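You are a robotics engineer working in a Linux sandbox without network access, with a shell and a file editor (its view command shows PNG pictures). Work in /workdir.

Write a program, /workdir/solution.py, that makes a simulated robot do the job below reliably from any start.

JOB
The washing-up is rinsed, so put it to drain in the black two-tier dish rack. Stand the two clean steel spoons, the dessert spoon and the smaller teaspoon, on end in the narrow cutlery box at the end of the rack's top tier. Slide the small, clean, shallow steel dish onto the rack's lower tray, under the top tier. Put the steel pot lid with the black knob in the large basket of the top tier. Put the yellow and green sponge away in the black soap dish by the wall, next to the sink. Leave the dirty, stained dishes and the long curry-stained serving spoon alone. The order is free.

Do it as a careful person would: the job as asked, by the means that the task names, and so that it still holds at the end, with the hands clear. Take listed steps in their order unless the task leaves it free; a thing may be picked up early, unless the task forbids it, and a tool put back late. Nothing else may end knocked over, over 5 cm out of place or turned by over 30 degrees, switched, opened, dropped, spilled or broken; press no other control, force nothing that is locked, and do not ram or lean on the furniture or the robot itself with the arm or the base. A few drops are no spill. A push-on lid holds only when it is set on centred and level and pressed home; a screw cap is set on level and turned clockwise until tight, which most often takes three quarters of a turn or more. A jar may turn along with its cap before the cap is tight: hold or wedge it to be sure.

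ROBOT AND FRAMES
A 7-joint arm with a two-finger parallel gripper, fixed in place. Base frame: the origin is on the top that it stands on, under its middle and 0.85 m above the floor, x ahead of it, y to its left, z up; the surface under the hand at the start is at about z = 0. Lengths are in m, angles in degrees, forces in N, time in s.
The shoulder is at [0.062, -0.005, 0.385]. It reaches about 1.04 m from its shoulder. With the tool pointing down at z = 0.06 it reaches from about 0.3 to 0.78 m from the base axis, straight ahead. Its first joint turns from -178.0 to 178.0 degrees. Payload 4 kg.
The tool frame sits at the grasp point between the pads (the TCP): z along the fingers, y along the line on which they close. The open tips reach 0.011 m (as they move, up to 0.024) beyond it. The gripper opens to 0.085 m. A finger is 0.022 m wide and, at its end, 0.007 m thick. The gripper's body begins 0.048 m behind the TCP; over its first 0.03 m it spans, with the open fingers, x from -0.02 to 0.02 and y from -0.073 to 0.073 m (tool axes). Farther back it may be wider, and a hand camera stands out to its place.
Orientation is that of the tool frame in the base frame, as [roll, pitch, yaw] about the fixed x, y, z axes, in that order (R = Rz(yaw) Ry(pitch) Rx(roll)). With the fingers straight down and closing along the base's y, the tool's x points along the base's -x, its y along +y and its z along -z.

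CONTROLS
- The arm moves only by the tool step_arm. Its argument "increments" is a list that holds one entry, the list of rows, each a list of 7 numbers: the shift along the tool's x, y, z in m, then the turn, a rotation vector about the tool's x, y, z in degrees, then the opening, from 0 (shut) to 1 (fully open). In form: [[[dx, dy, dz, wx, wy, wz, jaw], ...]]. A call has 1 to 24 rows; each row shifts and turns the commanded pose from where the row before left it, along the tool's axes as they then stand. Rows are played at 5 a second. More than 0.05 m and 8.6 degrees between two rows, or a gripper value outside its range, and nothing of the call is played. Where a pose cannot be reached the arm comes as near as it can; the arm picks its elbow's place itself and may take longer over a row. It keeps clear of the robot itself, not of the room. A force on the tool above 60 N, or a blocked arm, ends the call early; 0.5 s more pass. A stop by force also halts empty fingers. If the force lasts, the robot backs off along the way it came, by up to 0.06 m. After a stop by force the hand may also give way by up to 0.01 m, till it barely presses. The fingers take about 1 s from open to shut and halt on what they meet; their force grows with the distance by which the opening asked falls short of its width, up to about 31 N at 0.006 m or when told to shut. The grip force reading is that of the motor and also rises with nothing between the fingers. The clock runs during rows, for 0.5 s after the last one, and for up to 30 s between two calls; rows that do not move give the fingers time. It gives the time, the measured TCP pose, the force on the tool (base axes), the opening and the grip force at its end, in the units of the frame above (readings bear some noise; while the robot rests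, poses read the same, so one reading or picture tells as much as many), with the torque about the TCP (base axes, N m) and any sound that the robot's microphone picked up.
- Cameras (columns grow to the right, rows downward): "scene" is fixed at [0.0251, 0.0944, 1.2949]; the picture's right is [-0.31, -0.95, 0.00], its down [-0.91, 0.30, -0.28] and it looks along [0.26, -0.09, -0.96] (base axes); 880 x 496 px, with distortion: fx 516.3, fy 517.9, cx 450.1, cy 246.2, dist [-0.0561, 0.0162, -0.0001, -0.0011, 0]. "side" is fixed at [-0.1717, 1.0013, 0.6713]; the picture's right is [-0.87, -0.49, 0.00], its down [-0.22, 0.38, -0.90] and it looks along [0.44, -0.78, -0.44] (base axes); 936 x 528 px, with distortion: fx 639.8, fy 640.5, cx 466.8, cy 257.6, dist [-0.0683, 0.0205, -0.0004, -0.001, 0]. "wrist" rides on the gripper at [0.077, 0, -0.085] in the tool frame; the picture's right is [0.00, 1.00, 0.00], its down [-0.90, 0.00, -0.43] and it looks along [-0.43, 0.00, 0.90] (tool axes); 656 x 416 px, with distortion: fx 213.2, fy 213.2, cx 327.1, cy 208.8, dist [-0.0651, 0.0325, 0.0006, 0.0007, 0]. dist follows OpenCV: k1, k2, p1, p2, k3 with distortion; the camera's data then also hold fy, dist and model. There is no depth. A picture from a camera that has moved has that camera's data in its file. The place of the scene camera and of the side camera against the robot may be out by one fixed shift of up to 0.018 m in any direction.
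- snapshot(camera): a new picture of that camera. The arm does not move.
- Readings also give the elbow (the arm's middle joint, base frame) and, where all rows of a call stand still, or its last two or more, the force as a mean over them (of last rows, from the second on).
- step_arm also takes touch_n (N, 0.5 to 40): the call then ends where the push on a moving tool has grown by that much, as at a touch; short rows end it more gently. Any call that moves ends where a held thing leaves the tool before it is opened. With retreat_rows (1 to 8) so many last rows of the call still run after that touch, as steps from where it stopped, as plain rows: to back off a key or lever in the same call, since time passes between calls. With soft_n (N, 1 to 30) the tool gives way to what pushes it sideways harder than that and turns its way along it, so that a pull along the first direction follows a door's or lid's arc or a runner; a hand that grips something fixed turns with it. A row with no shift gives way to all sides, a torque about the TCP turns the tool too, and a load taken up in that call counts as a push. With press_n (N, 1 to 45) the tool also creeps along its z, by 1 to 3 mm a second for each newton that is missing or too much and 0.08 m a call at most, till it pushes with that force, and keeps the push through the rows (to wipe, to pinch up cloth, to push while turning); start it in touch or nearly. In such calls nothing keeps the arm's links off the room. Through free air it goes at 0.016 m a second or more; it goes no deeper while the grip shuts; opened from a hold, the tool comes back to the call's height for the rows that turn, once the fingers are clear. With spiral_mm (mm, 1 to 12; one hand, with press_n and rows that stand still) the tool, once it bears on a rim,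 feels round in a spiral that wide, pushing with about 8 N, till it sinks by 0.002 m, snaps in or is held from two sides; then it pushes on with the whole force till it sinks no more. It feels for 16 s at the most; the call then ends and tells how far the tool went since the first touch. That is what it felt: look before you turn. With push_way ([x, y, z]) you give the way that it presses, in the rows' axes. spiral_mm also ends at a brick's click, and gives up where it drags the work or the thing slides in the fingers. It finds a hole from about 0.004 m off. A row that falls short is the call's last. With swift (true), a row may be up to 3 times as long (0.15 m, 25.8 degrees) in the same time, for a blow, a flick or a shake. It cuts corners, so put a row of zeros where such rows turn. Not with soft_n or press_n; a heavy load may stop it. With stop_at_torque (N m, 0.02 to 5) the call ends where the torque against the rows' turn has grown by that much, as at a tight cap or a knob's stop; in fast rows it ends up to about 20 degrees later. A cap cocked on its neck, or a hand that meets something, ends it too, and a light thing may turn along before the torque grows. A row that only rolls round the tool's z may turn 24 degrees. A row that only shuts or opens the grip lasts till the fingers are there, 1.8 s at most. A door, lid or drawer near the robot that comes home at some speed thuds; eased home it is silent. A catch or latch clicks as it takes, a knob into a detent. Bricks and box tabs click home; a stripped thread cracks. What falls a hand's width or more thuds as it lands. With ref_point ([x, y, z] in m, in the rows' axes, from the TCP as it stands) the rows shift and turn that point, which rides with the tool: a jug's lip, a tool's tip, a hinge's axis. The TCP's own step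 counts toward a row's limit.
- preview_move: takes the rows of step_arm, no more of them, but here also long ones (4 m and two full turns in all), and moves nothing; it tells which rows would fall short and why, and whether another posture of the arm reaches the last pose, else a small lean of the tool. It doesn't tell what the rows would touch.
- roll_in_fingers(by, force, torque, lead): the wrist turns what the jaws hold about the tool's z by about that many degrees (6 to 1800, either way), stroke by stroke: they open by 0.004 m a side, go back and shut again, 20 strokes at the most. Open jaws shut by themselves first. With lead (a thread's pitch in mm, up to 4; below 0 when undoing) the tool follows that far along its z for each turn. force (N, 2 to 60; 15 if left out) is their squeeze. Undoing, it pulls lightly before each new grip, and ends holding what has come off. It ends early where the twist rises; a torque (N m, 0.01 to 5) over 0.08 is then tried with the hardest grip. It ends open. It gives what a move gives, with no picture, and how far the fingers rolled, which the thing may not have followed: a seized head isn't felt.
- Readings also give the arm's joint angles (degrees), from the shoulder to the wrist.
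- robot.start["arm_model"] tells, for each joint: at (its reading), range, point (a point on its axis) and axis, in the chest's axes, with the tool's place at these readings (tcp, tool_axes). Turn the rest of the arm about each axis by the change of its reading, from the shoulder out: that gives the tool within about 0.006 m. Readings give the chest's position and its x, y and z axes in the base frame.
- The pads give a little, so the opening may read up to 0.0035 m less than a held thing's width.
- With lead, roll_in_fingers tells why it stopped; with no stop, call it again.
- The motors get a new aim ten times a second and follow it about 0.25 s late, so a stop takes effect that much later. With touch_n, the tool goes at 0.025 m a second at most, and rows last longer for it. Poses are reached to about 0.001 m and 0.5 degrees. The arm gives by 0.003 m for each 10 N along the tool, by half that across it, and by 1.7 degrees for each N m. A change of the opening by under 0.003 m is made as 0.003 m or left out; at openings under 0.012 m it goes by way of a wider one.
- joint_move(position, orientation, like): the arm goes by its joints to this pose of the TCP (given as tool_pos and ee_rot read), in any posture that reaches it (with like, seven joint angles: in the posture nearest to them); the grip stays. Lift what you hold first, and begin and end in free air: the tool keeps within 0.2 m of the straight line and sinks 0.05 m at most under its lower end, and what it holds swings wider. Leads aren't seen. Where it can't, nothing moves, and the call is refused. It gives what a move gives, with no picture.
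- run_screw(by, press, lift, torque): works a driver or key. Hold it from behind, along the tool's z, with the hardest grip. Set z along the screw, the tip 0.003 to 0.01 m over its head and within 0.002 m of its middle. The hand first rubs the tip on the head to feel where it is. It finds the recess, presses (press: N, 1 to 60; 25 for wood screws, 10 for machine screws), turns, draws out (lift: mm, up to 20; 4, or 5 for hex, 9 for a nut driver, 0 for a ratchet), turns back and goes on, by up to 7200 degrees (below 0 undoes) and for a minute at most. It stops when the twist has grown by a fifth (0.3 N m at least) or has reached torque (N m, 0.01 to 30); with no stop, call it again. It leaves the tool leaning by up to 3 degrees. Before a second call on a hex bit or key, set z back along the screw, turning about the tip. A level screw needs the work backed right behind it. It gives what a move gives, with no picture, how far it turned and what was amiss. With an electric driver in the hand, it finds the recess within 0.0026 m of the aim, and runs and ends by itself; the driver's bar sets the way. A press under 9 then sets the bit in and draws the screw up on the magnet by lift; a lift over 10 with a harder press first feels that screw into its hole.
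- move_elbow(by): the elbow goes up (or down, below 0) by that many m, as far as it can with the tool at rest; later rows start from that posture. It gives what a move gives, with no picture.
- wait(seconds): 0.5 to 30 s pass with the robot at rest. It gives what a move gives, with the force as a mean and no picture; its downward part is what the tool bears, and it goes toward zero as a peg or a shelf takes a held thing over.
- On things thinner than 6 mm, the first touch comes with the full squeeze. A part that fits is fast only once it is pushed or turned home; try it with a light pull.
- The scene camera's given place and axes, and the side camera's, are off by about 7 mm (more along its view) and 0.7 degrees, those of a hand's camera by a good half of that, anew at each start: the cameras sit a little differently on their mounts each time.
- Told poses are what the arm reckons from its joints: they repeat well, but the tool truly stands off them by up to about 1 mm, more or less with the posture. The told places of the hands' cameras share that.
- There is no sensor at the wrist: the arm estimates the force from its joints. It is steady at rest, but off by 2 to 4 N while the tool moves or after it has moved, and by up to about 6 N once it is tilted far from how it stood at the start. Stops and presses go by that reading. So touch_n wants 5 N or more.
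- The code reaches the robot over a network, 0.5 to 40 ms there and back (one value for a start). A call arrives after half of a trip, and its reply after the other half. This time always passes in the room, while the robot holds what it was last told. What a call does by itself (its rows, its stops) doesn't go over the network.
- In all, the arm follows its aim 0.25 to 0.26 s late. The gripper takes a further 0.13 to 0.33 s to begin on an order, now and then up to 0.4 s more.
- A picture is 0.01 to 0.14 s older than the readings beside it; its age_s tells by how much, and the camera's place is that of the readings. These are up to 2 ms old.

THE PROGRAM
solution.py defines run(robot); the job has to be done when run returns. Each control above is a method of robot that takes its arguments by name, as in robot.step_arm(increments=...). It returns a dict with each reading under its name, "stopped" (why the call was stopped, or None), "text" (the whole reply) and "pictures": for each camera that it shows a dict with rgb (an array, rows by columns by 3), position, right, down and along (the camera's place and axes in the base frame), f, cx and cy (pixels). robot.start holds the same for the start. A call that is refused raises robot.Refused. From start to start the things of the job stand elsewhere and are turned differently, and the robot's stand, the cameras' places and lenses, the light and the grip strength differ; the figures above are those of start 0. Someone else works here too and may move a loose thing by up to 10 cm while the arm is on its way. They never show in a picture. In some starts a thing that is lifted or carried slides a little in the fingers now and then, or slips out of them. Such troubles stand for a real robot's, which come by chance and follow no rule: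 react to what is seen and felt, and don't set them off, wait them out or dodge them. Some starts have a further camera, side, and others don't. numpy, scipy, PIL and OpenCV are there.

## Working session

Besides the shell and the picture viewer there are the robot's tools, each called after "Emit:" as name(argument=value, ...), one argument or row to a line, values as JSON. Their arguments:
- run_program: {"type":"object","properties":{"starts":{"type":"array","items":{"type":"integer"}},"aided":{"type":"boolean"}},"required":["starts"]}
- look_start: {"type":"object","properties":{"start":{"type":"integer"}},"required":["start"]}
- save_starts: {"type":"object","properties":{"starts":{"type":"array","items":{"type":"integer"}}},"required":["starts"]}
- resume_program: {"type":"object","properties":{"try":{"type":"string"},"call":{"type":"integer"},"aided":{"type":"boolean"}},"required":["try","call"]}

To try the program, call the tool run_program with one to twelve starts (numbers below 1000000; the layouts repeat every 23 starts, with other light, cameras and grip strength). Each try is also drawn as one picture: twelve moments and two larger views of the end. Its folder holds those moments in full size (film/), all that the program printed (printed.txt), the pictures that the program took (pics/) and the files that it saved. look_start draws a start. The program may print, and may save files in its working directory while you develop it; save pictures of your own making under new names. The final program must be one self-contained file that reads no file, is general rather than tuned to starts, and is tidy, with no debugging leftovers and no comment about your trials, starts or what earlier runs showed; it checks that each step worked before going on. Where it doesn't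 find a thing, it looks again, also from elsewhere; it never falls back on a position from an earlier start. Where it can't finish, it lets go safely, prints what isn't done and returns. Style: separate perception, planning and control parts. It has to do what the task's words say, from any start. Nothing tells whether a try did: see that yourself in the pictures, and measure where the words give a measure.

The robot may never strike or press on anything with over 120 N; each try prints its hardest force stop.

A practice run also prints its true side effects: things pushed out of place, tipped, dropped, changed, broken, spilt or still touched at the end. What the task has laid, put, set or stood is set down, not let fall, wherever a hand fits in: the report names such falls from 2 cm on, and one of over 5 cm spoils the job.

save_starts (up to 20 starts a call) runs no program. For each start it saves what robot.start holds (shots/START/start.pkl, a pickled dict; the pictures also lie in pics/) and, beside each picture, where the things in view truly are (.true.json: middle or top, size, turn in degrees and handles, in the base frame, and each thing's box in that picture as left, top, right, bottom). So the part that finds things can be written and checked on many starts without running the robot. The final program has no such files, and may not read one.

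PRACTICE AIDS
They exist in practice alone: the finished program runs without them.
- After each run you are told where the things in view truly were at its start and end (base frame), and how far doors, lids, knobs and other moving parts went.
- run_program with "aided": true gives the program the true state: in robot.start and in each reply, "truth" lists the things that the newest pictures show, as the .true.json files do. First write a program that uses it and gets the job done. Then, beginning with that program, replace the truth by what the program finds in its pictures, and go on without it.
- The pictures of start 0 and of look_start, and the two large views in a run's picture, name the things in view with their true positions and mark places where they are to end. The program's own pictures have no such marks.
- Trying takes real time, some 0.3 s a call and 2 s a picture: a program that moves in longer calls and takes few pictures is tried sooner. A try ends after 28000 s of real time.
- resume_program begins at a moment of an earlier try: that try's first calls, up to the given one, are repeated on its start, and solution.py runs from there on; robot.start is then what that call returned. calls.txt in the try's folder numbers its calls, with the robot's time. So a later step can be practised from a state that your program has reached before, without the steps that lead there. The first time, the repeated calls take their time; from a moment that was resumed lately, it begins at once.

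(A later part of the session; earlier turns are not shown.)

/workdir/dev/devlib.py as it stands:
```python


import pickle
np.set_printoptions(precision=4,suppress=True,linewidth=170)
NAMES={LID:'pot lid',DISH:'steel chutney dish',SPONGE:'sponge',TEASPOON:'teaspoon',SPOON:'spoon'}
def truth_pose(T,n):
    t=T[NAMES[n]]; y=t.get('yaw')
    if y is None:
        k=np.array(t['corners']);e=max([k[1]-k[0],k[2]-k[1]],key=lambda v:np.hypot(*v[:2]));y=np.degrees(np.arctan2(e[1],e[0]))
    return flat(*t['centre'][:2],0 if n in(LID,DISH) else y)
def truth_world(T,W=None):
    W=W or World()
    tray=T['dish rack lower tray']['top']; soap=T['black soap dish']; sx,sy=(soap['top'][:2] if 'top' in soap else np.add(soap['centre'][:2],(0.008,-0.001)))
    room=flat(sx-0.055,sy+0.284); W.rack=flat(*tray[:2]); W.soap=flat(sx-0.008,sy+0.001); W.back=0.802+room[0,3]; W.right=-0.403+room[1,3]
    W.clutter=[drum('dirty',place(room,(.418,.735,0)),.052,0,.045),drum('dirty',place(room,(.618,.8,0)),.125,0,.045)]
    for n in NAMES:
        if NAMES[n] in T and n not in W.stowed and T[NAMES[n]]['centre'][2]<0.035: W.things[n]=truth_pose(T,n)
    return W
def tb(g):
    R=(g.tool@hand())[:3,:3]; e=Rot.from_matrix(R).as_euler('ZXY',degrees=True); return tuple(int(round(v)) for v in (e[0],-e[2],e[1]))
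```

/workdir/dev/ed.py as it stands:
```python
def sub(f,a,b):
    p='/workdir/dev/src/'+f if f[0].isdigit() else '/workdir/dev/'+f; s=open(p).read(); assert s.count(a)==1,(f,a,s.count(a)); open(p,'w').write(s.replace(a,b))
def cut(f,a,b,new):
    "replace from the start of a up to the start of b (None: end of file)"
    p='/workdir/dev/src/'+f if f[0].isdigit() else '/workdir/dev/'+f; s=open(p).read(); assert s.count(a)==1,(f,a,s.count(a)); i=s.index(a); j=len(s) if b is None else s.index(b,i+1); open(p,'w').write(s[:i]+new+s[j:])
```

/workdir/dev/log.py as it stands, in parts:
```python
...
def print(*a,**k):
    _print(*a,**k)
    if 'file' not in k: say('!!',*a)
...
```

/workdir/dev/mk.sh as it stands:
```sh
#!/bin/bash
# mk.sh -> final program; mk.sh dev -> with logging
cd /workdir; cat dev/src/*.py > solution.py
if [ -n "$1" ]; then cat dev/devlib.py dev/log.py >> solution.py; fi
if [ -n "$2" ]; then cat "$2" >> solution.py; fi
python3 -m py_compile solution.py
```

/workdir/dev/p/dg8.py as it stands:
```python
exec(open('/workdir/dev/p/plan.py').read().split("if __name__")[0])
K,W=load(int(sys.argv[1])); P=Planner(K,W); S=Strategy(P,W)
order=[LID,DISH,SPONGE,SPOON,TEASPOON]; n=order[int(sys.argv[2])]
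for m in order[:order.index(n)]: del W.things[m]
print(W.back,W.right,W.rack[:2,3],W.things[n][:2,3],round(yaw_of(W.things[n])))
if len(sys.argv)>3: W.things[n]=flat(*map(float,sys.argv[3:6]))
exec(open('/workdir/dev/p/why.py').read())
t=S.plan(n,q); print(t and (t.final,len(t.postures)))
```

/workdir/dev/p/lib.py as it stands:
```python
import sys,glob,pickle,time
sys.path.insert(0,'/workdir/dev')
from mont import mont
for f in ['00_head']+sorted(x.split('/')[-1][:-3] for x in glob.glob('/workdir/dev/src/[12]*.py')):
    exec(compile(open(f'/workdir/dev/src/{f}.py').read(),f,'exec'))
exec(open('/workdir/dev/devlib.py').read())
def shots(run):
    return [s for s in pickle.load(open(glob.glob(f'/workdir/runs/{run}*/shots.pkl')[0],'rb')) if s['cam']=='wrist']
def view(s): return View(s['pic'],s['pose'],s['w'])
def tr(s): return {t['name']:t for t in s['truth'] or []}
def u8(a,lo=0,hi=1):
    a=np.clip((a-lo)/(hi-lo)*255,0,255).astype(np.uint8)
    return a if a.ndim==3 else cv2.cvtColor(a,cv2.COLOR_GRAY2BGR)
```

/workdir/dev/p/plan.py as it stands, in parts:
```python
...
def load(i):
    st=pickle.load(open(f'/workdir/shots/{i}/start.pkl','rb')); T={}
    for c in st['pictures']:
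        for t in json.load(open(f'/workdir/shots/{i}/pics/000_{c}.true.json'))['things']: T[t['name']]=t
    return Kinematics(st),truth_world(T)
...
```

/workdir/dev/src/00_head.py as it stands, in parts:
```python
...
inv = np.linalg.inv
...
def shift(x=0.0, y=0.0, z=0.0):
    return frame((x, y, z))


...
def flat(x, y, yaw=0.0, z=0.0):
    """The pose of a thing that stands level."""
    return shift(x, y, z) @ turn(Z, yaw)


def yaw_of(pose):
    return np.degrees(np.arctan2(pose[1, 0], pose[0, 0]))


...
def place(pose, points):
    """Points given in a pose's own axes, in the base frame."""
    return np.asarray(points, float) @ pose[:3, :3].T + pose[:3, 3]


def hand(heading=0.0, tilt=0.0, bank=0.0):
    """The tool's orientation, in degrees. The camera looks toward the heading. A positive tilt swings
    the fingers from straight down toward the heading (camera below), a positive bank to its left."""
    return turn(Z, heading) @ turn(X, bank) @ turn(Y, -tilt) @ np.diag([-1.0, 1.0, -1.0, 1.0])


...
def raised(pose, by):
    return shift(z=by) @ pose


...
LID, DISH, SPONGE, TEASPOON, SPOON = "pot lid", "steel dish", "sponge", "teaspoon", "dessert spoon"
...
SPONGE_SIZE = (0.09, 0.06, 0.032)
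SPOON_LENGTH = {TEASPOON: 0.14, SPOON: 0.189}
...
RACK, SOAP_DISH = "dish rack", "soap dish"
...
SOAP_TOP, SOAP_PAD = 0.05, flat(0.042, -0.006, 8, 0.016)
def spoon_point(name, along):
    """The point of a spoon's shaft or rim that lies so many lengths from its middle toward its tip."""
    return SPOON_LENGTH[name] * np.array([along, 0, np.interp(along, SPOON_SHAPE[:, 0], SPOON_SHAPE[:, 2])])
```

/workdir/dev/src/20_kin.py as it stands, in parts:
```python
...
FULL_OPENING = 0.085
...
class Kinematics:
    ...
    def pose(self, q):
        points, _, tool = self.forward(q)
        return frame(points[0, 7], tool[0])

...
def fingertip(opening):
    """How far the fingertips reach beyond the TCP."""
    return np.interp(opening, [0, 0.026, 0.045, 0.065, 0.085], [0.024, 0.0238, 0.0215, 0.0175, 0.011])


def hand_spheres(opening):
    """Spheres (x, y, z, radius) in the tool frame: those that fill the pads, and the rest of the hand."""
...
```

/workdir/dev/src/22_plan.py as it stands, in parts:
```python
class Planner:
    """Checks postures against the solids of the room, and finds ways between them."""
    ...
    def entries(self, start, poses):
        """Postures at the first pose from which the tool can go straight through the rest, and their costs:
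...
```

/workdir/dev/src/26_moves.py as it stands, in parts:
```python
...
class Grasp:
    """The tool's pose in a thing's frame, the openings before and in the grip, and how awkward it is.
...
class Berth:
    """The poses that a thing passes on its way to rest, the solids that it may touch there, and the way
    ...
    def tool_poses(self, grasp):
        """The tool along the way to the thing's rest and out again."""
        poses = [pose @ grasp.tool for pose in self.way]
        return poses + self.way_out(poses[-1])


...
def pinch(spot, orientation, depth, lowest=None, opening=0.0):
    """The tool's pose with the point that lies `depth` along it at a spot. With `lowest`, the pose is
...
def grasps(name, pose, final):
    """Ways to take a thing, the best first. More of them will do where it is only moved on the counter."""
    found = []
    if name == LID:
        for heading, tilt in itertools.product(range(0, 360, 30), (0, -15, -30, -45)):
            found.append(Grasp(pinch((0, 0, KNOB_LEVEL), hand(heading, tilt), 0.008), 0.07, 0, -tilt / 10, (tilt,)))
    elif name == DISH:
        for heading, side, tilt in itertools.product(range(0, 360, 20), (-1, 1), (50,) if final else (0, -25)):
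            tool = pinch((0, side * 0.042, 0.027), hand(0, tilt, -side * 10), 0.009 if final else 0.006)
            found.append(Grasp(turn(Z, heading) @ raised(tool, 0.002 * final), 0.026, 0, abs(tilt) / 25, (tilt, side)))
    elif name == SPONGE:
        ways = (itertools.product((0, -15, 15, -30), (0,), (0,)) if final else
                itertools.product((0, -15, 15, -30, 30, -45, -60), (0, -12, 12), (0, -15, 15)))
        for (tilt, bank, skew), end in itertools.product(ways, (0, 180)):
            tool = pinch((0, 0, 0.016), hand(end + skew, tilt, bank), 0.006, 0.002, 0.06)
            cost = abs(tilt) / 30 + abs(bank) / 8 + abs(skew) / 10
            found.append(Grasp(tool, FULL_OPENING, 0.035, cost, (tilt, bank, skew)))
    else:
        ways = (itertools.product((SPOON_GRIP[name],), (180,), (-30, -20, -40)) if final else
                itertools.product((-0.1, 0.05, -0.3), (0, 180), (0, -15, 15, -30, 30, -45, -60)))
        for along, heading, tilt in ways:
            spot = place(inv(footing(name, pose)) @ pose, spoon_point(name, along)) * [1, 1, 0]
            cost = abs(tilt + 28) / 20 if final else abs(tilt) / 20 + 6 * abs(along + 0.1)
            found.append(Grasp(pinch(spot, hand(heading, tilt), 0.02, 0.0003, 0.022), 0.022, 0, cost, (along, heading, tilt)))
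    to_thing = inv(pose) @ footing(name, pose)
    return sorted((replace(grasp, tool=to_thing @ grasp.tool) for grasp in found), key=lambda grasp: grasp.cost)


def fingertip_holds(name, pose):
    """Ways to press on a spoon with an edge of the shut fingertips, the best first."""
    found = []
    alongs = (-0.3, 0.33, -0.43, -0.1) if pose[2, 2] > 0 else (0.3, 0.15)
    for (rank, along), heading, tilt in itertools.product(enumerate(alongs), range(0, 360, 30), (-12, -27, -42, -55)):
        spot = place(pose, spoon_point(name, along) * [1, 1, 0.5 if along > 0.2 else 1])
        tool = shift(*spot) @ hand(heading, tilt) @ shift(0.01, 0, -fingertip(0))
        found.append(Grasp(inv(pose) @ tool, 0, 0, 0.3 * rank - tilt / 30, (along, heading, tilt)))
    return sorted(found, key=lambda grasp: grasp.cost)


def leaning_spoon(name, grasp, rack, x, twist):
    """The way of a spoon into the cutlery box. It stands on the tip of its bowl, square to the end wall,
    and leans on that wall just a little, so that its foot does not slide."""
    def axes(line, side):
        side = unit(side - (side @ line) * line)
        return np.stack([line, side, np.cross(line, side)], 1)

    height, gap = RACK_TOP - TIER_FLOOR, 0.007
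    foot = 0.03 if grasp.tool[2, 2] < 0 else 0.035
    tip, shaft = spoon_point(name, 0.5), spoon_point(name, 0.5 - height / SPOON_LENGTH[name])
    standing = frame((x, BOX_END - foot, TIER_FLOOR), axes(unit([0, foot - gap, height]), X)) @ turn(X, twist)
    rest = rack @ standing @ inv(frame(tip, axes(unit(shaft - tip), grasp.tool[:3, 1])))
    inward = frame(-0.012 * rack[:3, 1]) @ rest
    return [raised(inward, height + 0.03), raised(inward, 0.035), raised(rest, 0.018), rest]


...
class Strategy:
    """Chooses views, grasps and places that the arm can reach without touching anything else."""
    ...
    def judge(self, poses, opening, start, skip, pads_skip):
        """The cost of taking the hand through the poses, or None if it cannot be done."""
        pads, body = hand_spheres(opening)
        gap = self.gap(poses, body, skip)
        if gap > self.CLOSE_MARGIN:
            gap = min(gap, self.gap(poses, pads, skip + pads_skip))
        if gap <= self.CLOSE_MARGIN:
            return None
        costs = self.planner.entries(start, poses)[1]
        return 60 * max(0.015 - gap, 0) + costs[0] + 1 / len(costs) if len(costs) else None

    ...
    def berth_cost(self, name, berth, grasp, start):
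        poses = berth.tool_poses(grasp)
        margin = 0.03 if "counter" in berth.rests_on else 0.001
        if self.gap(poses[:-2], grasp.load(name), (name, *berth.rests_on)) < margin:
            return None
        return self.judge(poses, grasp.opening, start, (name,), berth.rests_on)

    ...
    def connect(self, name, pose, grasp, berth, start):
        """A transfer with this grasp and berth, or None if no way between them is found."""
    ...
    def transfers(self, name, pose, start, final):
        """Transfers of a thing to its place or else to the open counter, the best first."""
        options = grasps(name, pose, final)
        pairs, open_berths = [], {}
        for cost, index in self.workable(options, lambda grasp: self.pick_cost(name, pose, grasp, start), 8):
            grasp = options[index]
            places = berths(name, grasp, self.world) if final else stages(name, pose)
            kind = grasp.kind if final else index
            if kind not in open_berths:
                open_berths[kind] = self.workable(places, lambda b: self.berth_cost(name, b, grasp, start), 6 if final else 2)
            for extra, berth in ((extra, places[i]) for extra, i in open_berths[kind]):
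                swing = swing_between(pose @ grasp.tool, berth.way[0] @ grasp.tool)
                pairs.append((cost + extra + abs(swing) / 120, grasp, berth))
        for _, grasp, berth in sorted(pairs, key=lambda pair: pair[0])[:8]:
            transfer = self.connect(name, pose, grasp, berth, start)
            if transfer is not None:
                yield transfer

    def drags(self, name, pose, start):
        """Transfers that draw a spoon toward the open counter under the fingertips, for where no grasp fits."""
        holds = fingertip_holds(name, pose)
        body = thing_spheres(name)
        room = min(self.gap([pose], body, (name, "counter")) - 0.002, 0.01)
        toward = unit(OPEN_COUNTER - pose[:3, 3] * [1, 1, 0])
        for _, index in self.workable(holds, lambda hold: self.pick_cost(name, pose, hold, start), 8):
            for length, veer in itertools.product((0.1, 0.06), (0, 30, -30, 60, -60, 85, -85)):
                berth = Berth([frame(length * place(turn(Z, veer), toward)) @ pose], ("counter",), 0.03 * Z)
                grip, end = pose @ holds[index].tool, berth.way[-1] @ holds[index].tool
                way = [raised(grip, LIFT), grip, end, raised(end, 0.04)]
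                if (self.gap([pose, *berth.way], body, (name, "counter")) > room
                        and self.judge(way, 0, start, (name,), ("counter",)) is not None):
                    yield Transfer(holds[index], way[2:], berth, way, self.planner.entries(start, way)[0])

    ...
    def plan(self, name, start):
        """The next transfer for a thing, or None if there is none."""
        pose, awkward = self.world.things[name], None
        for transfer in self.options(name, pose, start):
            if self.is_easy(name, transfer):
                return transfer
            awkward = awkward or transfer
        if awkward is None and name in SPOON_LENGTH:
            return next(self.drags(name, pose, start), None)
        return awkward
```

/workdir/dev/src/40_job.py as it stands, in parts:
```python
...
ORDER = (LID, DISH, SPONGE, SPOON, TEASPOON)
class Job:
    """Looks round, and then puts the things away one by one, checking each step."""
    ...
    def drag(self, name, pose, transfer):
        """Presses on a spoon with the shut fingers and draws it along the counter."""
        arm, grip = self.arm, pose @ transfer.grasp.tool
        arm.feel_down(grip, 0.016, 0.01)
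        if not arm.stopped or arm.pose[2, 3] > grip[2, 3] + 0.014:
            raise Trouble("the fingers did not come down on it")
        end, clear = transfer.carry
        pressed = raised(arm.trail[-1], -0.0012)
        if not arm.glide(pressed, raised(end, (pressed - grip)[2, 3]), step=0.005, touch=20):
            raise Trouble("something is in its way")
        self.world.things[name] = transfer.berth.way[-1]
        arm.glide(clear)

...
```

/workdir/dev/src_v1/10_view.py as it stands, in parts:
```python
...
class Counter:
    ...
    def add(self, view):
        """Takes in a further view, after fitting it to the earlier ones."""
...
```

```bash
cd /workdir/dev; python3 -c "
from ed import *
sub('12_things.py','TEASPOON: 0.65, SPOON: 0.65, RACK','TEASPOON: 0.76, SPOON: 0.74, RACK')
"; ./mk.sh dev; cat p/plan.py; export OMP_NUM_THREADS=1 OPENBLAS_NUM_THREADS=1; cd p; time python3 dg8.py 18 2
```

```text
exec(open('/workdir/dev/p/lib.py').read())
import json
def load(i):
    st=pickle.load(open(f'/workdir/shots/{i}/start.pkl','rb')); T={}
    for c in st['pictures']:
        for t in json.load(open(f'/workdir/shots/{i}/pics/000_{c}.true.json'))['things']: T[t['name']]=t
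    return Kinematics(st),truth_world(T)
q=np.radians([40,40,0,80,0,60,0])
def desc(n,W,t):
    c=np.array(t.carry); r=inv(W.rack)@t.berth.way[-1]
    return f"z{c[0,2,3]*100:.0f},{c[1,2,3]*100:.0f}:{len(t.postures)}p"+('' if t.final else 'STAGE')+(f"@{r[0,3]:.3f}" if n in SPOON_LENGTH and t.final else f"@{r[0,3]:.3f},{r[1,3]:.2f},{yaw_of(t.berth.way[-1]@t.grasp.tool@hand()):.0f}" if n==DISH and t.final else '')
if __name__=='__main__':
  for i in map(int,sys.argv[1:]):
    K,W=load(i); P=Planner(K,W); S=Strategy(P,W); o=[]
    for n in NAMES:
        t0=time.time(); t=S.plan(n,q)
        if t is None: o.append(f'NONE({time.time()-t0:.0f}s)'); del W.things[n]; continue
        x=desc(n,W,t)
        if not t.final: W.things[n]=t.berth.way[-1]; t=S.plan(n,q); x+='>'+desc(n,W,t)
        o.append(x+f'({time.time()-t0:.0f}s)')
        del W.things[n]; W.stowed[n]=t.berth.way[-1]
    print(i,*o,flush=True)
0.752 -0.403 [ 0.546 -0.138] [0.62  0.582] 159
  (15, 12, 0) -24 -> -138 [0.4  0.37] cost 1.4  gap 0.037 34/40 OK 19
  (0, 0, 0) -135 -> 180 [ 0.04 -0.28] cost 6.9  gap 0.023 94/95 {'q4@20/31': 6, 'gap@6/31': 3, 'gap@4/31': 2, 'q4@21/31': 2}
  (0, 0, 0) 45 -> 0 [ 0.04 -0.28] cost 10.5  gap 0.009 95/96 {'gap@28/31': 5, 'flip@27/31': 2, 'miss@27/31': 1, 'q7@0/31': 1}
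  (0, 0, 0) -135 -> -165 [ 0.04 -0.28] cost 5.5  gap 0.023 95/96 {'flip@27/31': 7, 'q7@24/31': 3, 'q7@25/31': 2, 'gap@7/31': 1}
  (0, 0, 0) 45 -> 15 [ 0.04 -0.28] cost 10.1  gap 0.009 95/96 {'gap@28/31': 5, 'flip@27/31': 3, 'q7@0/31': 1, 'q7@8/31': 1}
  (0, 0, 0) -135 -> 165 [ 0.04 -0.28] cost 6.5  gap 0.021 34/95 OK 2
  (0, 0, 0) -135 -> -150 [ 0.04 -0.28] cost 6.5  gap 0.021 94/95 OK 2
  (0, 0, 0) 45 -> -15 [ 0.04 -0.28] cost 10.7  gap 0.011 91/92 {'flip@6/30': 6, 'q4@8/30': 5, 'q4@9/30': 4, 'miss@7/30': 2}
  (0, 0, 0) 45 -> 30 [ 0.04 -0.28] cost 11.6  gap 0.012 89/90 {'q4@9/29': 5, 'q4@10/29': 3, 'q7@13/29': 2, 'q7@0/29': 1}
  (30, 12, 0) -28 -> -97 [0.4  0.37] cost 0.9  gap 0.042 13/33 OK 19
  (0, 0, 0) -90 -> 180 [ 0.04 -0.28] cost 7.1  gap 0.023 93/94 {'q4@20/30': 6, 'flip@26/30': 4, 'gap@5/30': 2, 'gap@27/30': 2}
  (0, 0, 0) 90 -> 0 [ 0.04 -0.28] cost 8.9  gap 0.009 99/100 {'flip@28/32': 5, 'gap@7/32': 3, 'gap@29/32': 3, 'gap@8/32': 2}
  (0, 0, 0) -90 -> -165 [ 0.04 -0.28] cost 9.5  gap 0.016 71/101 {'flip@28/32': 7, 'gap@5/32': 2, 'gap@6/32': 2, 'gap@4/32': 1}
  (0, 0, 0) 90 -> 15 [ 0.04 -0.28] cost 9.3 long gap 0.009 97/98 {'flip@28/32': 5, 'gap@8/32': 4, 'gap@29/32': 2, 'q7@0/32': 2}
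  (0, 0, 0) -90 -> 165 [ 0.04 -0.28] cost 7.0  gap 0.02 37/94 OK 2
  (0, 0, 0) 90 -> -15 [ 0.04 -0.28] cost 10.0  gap 0.011 99/100 {'gap@29/32': 6, 'flip@28/32': 5, 'q7@0/32': 2, 'gap@6/32': 1}
  (0, 0, 0) -90 -> -150 [ 0.04 -0.28] cost 7.0  gap 0.021 94/95 OK 2
  (0, 0, 0) 90 -> 30 [ 0.04 -0.28] cost 10.1  gap 0.012 100/101 {'flip@29/33': 6, 'gap@8/33': 4, 'gap@30/33': 2, 'q7@0/33': 2}
  (-30, 0, 15) 174 -> 105 [0.4  0.37] cost 0.9  gap 0.037 25/34 OK 17
  (0, 0, 0) -90 -> 180 [ 0.04 -0.28] cost 7.1  gap 0.023 93/94 {'q4@20/30': 6, 'flip@26/30': 4, 'gap@5/30': 2, 'gap@27/30': 2}
  (0, 0, 0) 90 -> 0 [ 0.04 -0.28] cost 8.9  gap 0.009 99/100 {'flip@28/32': 5, 'gap@7/32': 3, 'gap@29/32': 3, 'gap@8/32': 2}
  (0, 0, 0) -90 -> -165 [ 0.04 -0.28] cost 9.5  gap 0.016 71/101 {'flip@28/32': 7, 'gap@5/32': 2, 'gap@6/32': 2, 'gap@4/32': 1}
  (0, 0, 0) 90 -> 15 [ 0.04 -0.28] cost 9.3 long gap 0.009 97/98 {'flip@28/32': 5, 'gap@8/32': 4, 'gap@29/32': 2, 'q7@0/32': 2}
  (0, 0, 0) -90 -> 165 [ 0.04 -0.28] cost 7.0  gap 0.02 37/94 OK 2
  (0, 0, 0) 90 -> -15 [ 0.04 -0.28] cost 10.0  gap 0.011 99/100 {'gap@29/32': 6, 'flip@28/32': 5, 'q7@0/32': 2, 'gap@6/32': 1}
  (0, 0, 0) -90 -> -150 [ 0.04 -0.28] cost 7.0  gap 0.021 94/95 OK 2
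  (0, 0, 0) 90 -> 30 [ 0.04 -0.28] cost 10.1  gap 0.012 100/101 {'flip@29/33': 6, 'gap@8/33': 4, 'gap@30/33': 2, 'q7@0/33': 2}
None
real	0m43.102s
user	0m40.069s
sys	0m2.946s
```

```bash
cd /workdir/dev/p; export OMP_NUM_THREADS=1 OPENBLAS_NUM_THREADS=1; cat > sp1.py <<'E'
exec(open('/workdir/dev/p/plan.py').read().split("if __name__")[0])
seen=set()
for i in range(23):
    K,W=load(i); key=(round(W.back,2),round(W.right,2))
    if key in seen: continue
    seen.add(key); P=Planner(K,W); S=Strategy(P,W); print(i,key,W.soap[:2,3])
    pads,body=hand_spheres(FULL_OPENING)
    for tilt,bank in itertools.product((0,15,30,-15,-30,-45),(0,)):
        tool = pinch((0, 0, 0.016), hand(0, tilt, bank), 0.006, 0.002, 0.06); g=Grasp(tool,FULL_OPENING,.035,0,(tilt,bank,0)); o=[]
        for head in range(-180,180,15):
            rest = W.soap @ SOAP_PAD @ flat(-0.003, 0.005, head - yaw_of(SOAP_PAD)); b=Berth([raised(rest, 0.065), rest], ("soap dish",), 0.04 * Z)
            poses=b.tool_poses(g); c=S.berth_cost(SPONGE,b,g,q)
            if c is not None: o.append(f"{head}:{len(P.entries(q,poses)[0])}({c:.1f})")
        print('  ',tilt,bank,*o)
E
python3 sp1.py
```

```text
0 (np.float64(0.8), np.float64(-0.4)) [ 0.047 -0.283]
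   0 0 -150:5(2.4) -135:6(2.4) -120:6(2.4) -60:6(2.7) -45:6(2.4) 135:6(2.6) 150:6(2.4) 165:6(2.4)
   15 0 -180:4(1.9)
   30 0 -180:11(1.4) -165:11(1.4) -150:2(3.1)
   -15 0
   -30 0 0:9(1.6) 15:8(1.9)
   -45 0
1 (np.float64(0.75), np.float64(-0.45)) [-0.003 -0.333]
   0 0 -180:11(1.3) -165:10(1.3) -150:13(1.3) -135:16(1.3) -120:16(1.2) -60:16(1.5) -45:15(1.3) 135:17(1.5) 150:17(1.2) 165:17(1.2)
   15 0 -180:19(1.1) -165:8(1.6) -150:11(1.3) -135:17(1.6) -120:6(2.3)
   30 0 -180:12(1.4) -165:6(1.3) -150:7(2.0)
   -15 0 30:9(1.7) 45:15(1.8) 60:6(2.4)
   -30 0 0:10(1.5) 15:2(2.6) 30:4(2.6)
   -45 0
6 (np.float64(0.8), np.float64(-0.45)) [ 0.047 -0.333]
   0 0 -180:17(1.2) -165:10(1.3) -150:12(1.3) -135:15(1.3) -120:16(1.2) -60:16(1.5) -45:16(1.3) 135:17(1.5) 150:17(1.2) 165:17(1.2)
   15 0 -180:15(1.0) -165:12(1.0) -150:4(1.9) -135:9(1.4) -120:11(1.8)
   30 0 -180:12(1.4) -165:12(1.1) -150:4(1.7)
   -15 0 30:4(1.9) 45:7(1.9) 60:8(2.0)
   -30 0 0:10(1.5) 15:9(1.5) 30:2(2.8)
   -45 0
18 (np.float64(0.75), np.float64(-0.4)) [-0.003 -0.283]
   0 0 -180:4(2.0) -165:4(2.0) -150:4(2.0) -135:4(2.0) -120:4(2.0) -60:4(2.4) -45:4(2.2) 135:4(2.3) 150:4(2.0) 165:4(2.0)
   15 0 -180:3(2.5)
   30 0 -180:10(1.5) -165:2(3.5)
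   -15 0
   -30 0 0:8(1.7) 15:2(3.3)
   -45 0
```

```bash
cd /workdir/dev; python3 - <<'E'
from ed import *
sub('26_moves.py','''        for _, grasp, berth in sorted(pairs, key=lambda pair: pair[0])[:8]:
            transfer = self.connect(name, pose, grasp, berth, start)
            if transfer is not None:
                yield transfer
''','''        for _ in range(min(len(pairs), 10)):
            (_, grasp, berth), *pairs = sorted(pairs, key=lambda pair: pair[0])
            transfer = self.connect(name, pose, grasp, berth, start)
            if transfer is not None:
                yield transfer
            pairs = [(cost + 0.5 * (other is grasp), other, berth) for cost, other, berth in pairs]
''')
sub('26_moves.py','costs[0] + 1 / len(costs) if','costs[0] + 3 / len(costs) if')
sub('26_moves.py','itertools.product((0, -15, 15, -30), (0,), (0,)) if final','itertools.product((0, -15, 15, -30, 30), (0,), (0,)) if final')
sub('26_moves.py','cost = abs(tilt) / 30 + abs(bank)','cost = abs(tilt) / 50 + abs(bank)')
E
./mk.sh dev; cd p; cat lib.py; export OMP_NUM_THREADS=1 OPENBLAS_NUM_THREADS=1; time python3 dg8.py 18 2
```

```text
import sys,glob,pickle,time
sys.path.insert(0,'/workdir/dev')
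from mont import mont
for f in ['00_head']+sorted(x.split('/')[-1][:-3] for x in glob.glob('/workdir/dev/src/[12]*.py')):
    exec(compile(open(f'/workdir/dev/src/{f}.py').read(),f,'exec'))
exec(open('/workdir/dev/devlib.py').read())
def shots(run):
    return [s for s in pickle.load(open(glob.glob(f'/workdir/runs/{run}*/shots.pkl')[0],'rb')) if s['cam']=='wrist']
def view(s): return View(s['pic'],s['pose'],s['w'])
def tr(s): return {t['name']:t for t in s['truth'] or []}
def u8(a,lo=0,hi=1):
    a=np.clip((a-lo)/(hi-lo)*255,0,255).astype(np.uint8)
    return a if a.ndim==3 else cv2.cvtColor(a,cv2.COLOR_GRAY2BGR)
0.752 -0.403 [ 0.546 -0.138] [0.62  0.582] 159
  (30, 12, 0) -28 -> -97 [0.4  0.37] cost 0.9  gap 0.042 13/33 OK 19
  (0, 0, 0) -90 -> 180 [ 0.04 -0.28] cost 7.1  gap 0.023 93/94 {'q4@20/30': 6, 'flip@26/30': 4, 'gap@5/30': 2, 'gap@27/30': 2}
  (0, 0, 0) 90 -> 0 [ 0.04 -0.28] cost 8.9  gap 0.009 99/100 {'flip@28/32': 5, 'gap@7/32': 3, 'gap@29/32': 3, 'gap@8/32': 2}
  (-30, 0, 0) 90 -> 0 [ 0.04 -0.28] cost 3.6  gap 0.027 83/84 OK 10
(False, 19)
real	0m7.364s
user	0m6.852s
sys	0m0.504s
```

```bash
cd /workdir/dev/p; export OMP_NUM_THREADS=1 OPENBLAS_NUM_THREADS=1; (timeout 560 python3 mc.py 2 11 60 > /tmp/a.txt &  timeout 560 python3 mc.py 0 12 50 > /tmp/b.txt; wait); for f in /tmp/a.txt /tmp/b.txt; do wc -l $f; awk '{print $(NF-1)}' $f | sort | uniq -c | sort -k2 | tr '\n' ' '; grep -E "NONE|final[1-3] " $f; done
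```

```text
60 /tmp/a.txt
      3 NONE       5 final10       5 final11       4 final12       3 final13       1 final14       4 final15       1 final16       1 final18       7 final19       1 final4       1 final5       1 final7       3 final8       4 final9       1 stage10       1 stage11       1 stage12       1 stage13       1 stage14       1 stage17       8 stage19       1 stage5       1 stage8 12 spon [0.738 0.56 ] 145  NONE 0s
20 spon [0.715 0.637] 105  NONE 0s
18 spon [0.666 0.607] 145  NONE 0s
50 /tmp/b.txt
      4 final11       3 final12       8 final13       3 final14       6 final15       9 final16       9 final17       1 final18       5 final19       1 final9       1 stage11 
```

```bash
cd /workdir/dev; python3 - <<'E'
from ed import *
cut('26_moves.py','def fingertip_holds','def leaning_spoon','''def fingertip_holds(name, pose):
    """Ways to press on the sponge or a spoon with an edge of the shut fingertips, the best first."""
    if name == SPONGE:
        spots = [(x, 0, SPONGE_SIZE[2]) for x in (0, -0.025, 0.025)]
    else:
        spots = [spoon_point(name, along) * [1, 1, 0.5 if along > 0.2 else 1]
                 for along in ((-0.3, 0.33, -0.43, -0.1) if pose[2, 2] > 0 else (0.3, 0.15))]
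    found = []
    for (rank, spot), heading, tilt in itertools.product(enumerate(spots), range(0, 360, 30), (-12, -27, -42, -55)):
        tool = shift(*place(pose, spot)) @ hand(heading, tilt) @ shift(0.01, 0, -fingertip(0))
        found.append(Grasp(inv(pose) @ tool, 0, 0, 0.3 * rank - tilt / 30, (rank, heading, tilt)))
    return sorted(found, key=lambda grasp: grasp.cost)


''')
sub('26_moves.py','"""Transfers that draw a spoon toward','"""Transfers that draw a thing toward')
sub('26_moves.py','if awkward is None and name in SPOON_LENGTH:','if awkward is None and name not in (LID, DISH):')
sub('40_job.py','"""Presses on a spoon with the shut fingers and draws it along the counter."""','"""Presses on a thing with the shut fingers and draws it along the counter."""')
sub('40_job.py','if not arm.stopped or arm.pose[2, 3] > grip[2, 3] + 0.014:','if arm.pose[2, 3] > grip[2, 3] + 0.014:')
E
./mk.sh dev
cd p; export OMP_NUM_THREADS=1 OPENBLAS_NUM_THREADS=1; for a in "12 2 0.738 0.56 145" "20 2 0.715 0.637 105" "18 2 0.666 0.607 145"; do python3 dg8.py $a | tail -1; done
```

```text
(False, 7)
(False, 19)
(False, 7)
```

```bash
cd /workdir/dev; cat > t_drag.py <<'E'

ORDER0=ORDER
_op=Strategy.options; _N=[0]
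def _options(s,n,p,q):
    _N[0]+=1
    return iter(()) if _N[0]==1 else _op(s,n,p,q)
Strategy.options=_options
_pa=Job.put_away
Job.put_away=lambda s,n: _pa(s,n) if n==SPONGE else None
E
./mk.sh dev dev/t_drag.py
```

```text
(no output)
```

Emit:
run_program(
  starts=[12,18],
  aided=true,
)

```text
start 12: the program ran to its end; ended at 165 s after 64 calls; force stops 0; side effects: none; picture: runs/029_start12/film.png
truly, at the start (base frame, m): spoon middle [0.225, 0.236, 0.009], turned -100.0 degrees; dish rack cutlery box top [0.579, -0.011, 0.179], turned 180.0 degrees; teaspoon middle [0.448, 0.47, 0.007], turned -131.0 degrees; steel chutney dish middle [0.285, 0.485, 0.015], turned -32.0 degrees; dish rack lower tray top [0.579, -0.188, 0.033], turned 180.0 degrees; pot lid middle [0.599, 0.242, 0.028], turned -149.0 degrees; dish rack top basket top [0.579, -0.236, 0.179], turned 180.0 degrees; sponge middle [0.67, 0.57, 0.016]; black soap dish top [0.055, -0.334, 0.004], turned 180.0 degrees; sink wall socket switch middle [0.276, -0.44, 0.31], turned to -7.0 degrees (shut -7.0, open 7.0); dish rack middle [0.579, -0.188, 0.138], turned 180.0 degrees; hand grater middle [0.11, -0.442, 0.47], turned 180.0 degrees
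truly, at the end (base frame, m): spoon middle [0.225, 0.236, 0.009], turned -100.0 degrees; dish rack cutlery box top [0.579, -0.011, 0.179], turned 180.0 degrees; teaspoon middle [0.448, 0.47, 0.007], turned -131.0 degrees; steel chutney dish middle [0.285, 0.485, 0.015], turned -32.0 degrees; dish rack lower tray top [0.579, -0.188, 0.033], turned 180.0 degrees; pot lid middle [0.599, 0.242, 0.028], turned -149.0 degrees; dish rack top basket top [0.579, -0.236, 0.179], turned 180.0 degrees; sponge middle [0.086, -0.333, 0.032]; black soap dish top [0.055, -0.334, 0.004], turned 180.0 degrees
truly, parts that move: sink wall socket switch turns from -7 (shut) to 7 (open) degrees: -7 at the start, -7 to -7 on the way, -7 at the end; left tap handle turns from 0 (shut) to 90 (open) degrees: 0 at the start, 0 to 0 on the way, 0 at the end
Not done: the pot lid, because it was not got to.
Not done: the steel dish, because it was not got to.
Not done: the dessert spoon, because it was not got to.
Not done: the teaspoon, because it was not got to.

start 18: the program ran to its end; ended at 212 s after 73 calls; force stops 0; side effects: none; picture: runs/029_start18/film.png
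truly, at the start (base frame, m): spoon middle [0.214, 0.24, 0.009], turned -13.0 degrees; dish rack cutlery box top [0.546, 0.039, 0.179], turned 180.0 degrees; teaspoon middle [0.388, 0.55, 0.007], turned -90.0 degrees; steel chutney dish middle [0.143, 0.496, 0.015], turned -156.0 degrees; dish rack lower tray top [0.546, -0.138, 0.033], turned 180.0 degrees; pot lid middle [0.485, 0.315, 0.028], turned 120.0 degrees; dish rack top basket top [0.546, -0.186, 0.179], turned 180.0 degrees; sponge middle [0.62, 0.582, 0.016]; black soap dish top [0.005, -0.284, 0.004], turned 180.0 degrees; dish rack middle [0.546, -0.138, 0.138], turned 180.0 degrees; sink wall socket switch middle [0.226, -0.39, 0.31], turned to -7.0 degrees (shut -7.0, open 7.0); drying mat middle [0.492, -0.133, 0.002], turned 180.0 degrees
truly, at the end (base frame, m): spoon middle [0.214, 0.24, 0.009], turned -13.0 degrees; dish rack cutlery box top [0.546, 0.039, 0.179], turned 180.0 degrees; teaspoon middle [0.388, 0.55, 0.007], turned -90.0 degrees; steel chutney dish middle [0.143, 0.496, 0.015], turned -156.0 degrees; dish rack lower tray top [0.546, -0.138, 0.033], turned 180.0 degrees; pot lid middle [0.485, 0.315, 0.028], turned 120.0 degrees; dish rack top basket top [0.546, -0.186, 0.179], turned 180.0 degrees; sponge middle [0.034, -0.284, 0.032]; black soap dish top [0.005, -0.284, 0.004], turned 180.0 degrees
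truly, parts that move: sink wall socket switch turns from -7 (shut) to 7 (open) degrees: -7 at the start, -7 to -7 on the way, -7 at the end; left tap handle turns from 0 (shut) to 90 (open) degrees: 0 at the start, 0 to 0 on the way, 0 at the end
Trouble with the sponge: it is not seen where it should be.
Not done: the pot lid, because it was not got to.
Not done: the steel dish, because it was not got to.
Not done: the dessert spoon, because it was not got to.
Not done: the teaspoon, because it was not got to.
```

```bash
cd /workdir; for s in 12 18; do grep -vE "find (pot|steel|tea|dess)|clutter" runs/029_start$s/log.txt | cut -c1-210; done
```

```text
[18]    posture off [ 9. -0.  8.  0.  0. -0. -1.] [-86.  -1.   0. 126. -15.  56.  99.]
[25]    posture off [-19.   0. -19.  -1.   0.  -0.  -0.] [-45.   0.   0. 123. -18.  63.  92.]
[58] furniture 0.803 -0.452 (array([ 0.58 , -0.188]), 0.1) (array([ 0.047, -0.332]), 0.5) {'soap dish': [1.14, 0.69], 'dish rack': [1.42]} [ 0.0014  0.0041 -0.0028 -0.0013  0.0048  0.0061]
[58]   find sponge 12 #12 [0.67  0.571] 165 up 0.0,1.0 lik [1.29, 1.22] err [0.2 1.4]
[86]   find sponge 3 #15 [0.671 0.571] 165 up 0.0,1.0 lik [1.26, 1.17] err [0.7 1.3]
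[86] PLAN sponge DRAG (0, 210, -27) head -150 -> -150 berth [0.582 0.525] 19 p [ 46.  73.  -0.  37.  10.  45. -21.] cpu 19
[90]   lies_at sponge #15 True 0.65 true [0.67, 0.57, 0.016] yaw None tilt None
[103]   dragged sponge want [0.582  0.5251] true [0.582, 0.523, 0.016] yaw None tilt None
[117]   find sponge 3 #20 [0.582 0.524] 170 up 0.0,1.0 lik [1.32] err [0.2 1.1]
[117] PLAN sponge final (15, 0, 0) head -10 -> -180 berth [-0.495 -0.144] 17 p [ 51.  73.  -0.  38.  15.  62. 113.] cpu 26
[130]   lies_at sponge #20 True 0.68 true [0.582, 0.523, 0.016] yaw None tilt None
[133]   lies_at sponge #21 True 0.63 true [0.582, 0.523, 0.016] yaw None tilt None
[138]   lifted sponge w 0.0359 true [0.584, 0.524, 0.08] yaw None tilt None inhand [ 0  0 14] nominal [ 4  0 22]
[146]   above sponge w 0.0359 true [0.085, -0.333, 0.09] yaw None tilt None inhand [ 2  0 14]
[151]    stop: stopped in row 9: the force on the tool changed by as much as was aske  [0.0879, -0.3331, 0.0423] [-1.6, -1.2, 3.8] w 0.0365
[152]   release at [ 0.0878 -0.3332  0.0429] F [-1.8, -0.8, 2.8] w 0.0365
[156]   down sponge true [0.086, -0.333, 0.032] yaw None tilt None
[156]   lies_at sponge #22 True 0.91 true [0.086, -0.333, 0.032] yaw None tilt None
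[156]   in_place sponge #22 True 0.91 want [ 0.086 -0.333  0.016] true [0.086, -0.333, 0.032] yaw None tilt None
[165]    posture off [-7.  0. -8. -0.  1.  0. -1.] [ 49.   5.   0. 104.  10.  64. -53.]
[165] !! Not done: the pot lid, because it was not got to.
[165] !! Not done: the steel dish, because it was not got to.
[165] !! Not done: the dessert spoon, because it was not got to.
[165] !! Not done: the teaspoon, because it was not got to.
[165] end cpu 27 pics 23
[25]    posture off [-15.   0. -15.  -0.   0.  -0.  -0.] [-45.   0.   0. 123. -18.  63.  92.]
[58] furniture 0.752 -0.402 (array([ 0.546, -0.139]), 0.2) (array([-0.004, -0.284]), 0.8) {'soap dish': [1.02], 'dish rack': [1.39]} [-0.0005 -0.001  -0.012  -0.0027  0.0045  0.0031]
[58]   find sponge 12 #12 [0.62  0.581] 160 up 0.0,1.0 lik [1.27, 1.27] err [ 0.2 -0.8]
[86]   find sponge 3 #15 [0.621 0.581] 160 up 0.0,1.0 lik [1.28, 1.21] err [ 0.7 -0.6]
[86] PLAN sponge DRAG (0, 180, -27) head 180 -> 180 berth [0.538 0.526] 19 p [ 54.  77.  -0.  26.  25.  62. -63.] cpu 20
[92]   lies_at sponge #15 True 0.63 true [0.62, 0.582, 0.016] yaw None tilt None
[105]   dragged sponge want [0.5376 0.5257] true [0.538, 0.526, 0.016] yaw None tilt None
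[120]   find sponge 3 #20 [0.538 0.525] 156 up 0.0,1.0 lik [1.28, 1.27] err [ 0.4 -0.9]
[120] PLAN sponge final (30, 0, 0) head -24 -> -179 berth [-0.512 -0.144] 9 p [60. 72. -0. 46. 34. 63. 79.] cpu 33
[139]   lies_at sponge #20 False 0.5 true [0.538, 0.526, 0.016] yaw None tilt None
[139] !! Trouble with the sponge: it is not seen where it should be.
[157]   find sponge 3 #24 [0.539 0.525] 156 up 0.0,1.0 lik [1.28, 1.28] err [ 0.5 -0.8]
[157] PLAN sponge final (30, 0, 0) head -24 -> -179 berth [-0.512 -0.144] 9 p [60. 73. -0. 46. 34. 63. 79.] cpu 47
[183]   lifted sponge w 0.0376 true [0.54, 0.523, 0.079] yaw None tilt None inhand [ 3 -1 15] nominal [ 9  0 22]
[191]   above sponge w 0.0376 true [0.031, -0.285, 0.09] yaw None tilt None inhand [ 3  0 15]
[197]    stop: stopped in row 11: the force on the tool changed by as much as was ask  [0.0368, -0.2842, 0.041] [0.3, 1.4, 4.3] w 0.038
[197]   release at [ 0.0369 -0.2842  0.0421] F [0.8, 1.2, 2.7] w 0.0376
[202]   down sponge true [0.034, -0.284, 0.032] yaw None tilt None
[202]   lies_at sponge #24 True 0.97 true [0.034, -0.284, 0.032] yaw None tilt None
[202]   in_place sponge #24 True 0.97 want [ 0.034 -0.285  0.016] true [0.034, -0.284, 0.032] yaw None tilt None
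[212] !! Not done: the pot lid, because it was not got to.
[212] !! Not done: the steel dish, because it was not got to.
[212] !! Not done: the dessert spoon, because it was not got to.
[212] !! Not done: the teaspoon, because it was not got to.
[212] end cpu 48 pics 25
```

```bash
cd /workdir/dev; ./mk.sh dev
```

```text
(no output)
```

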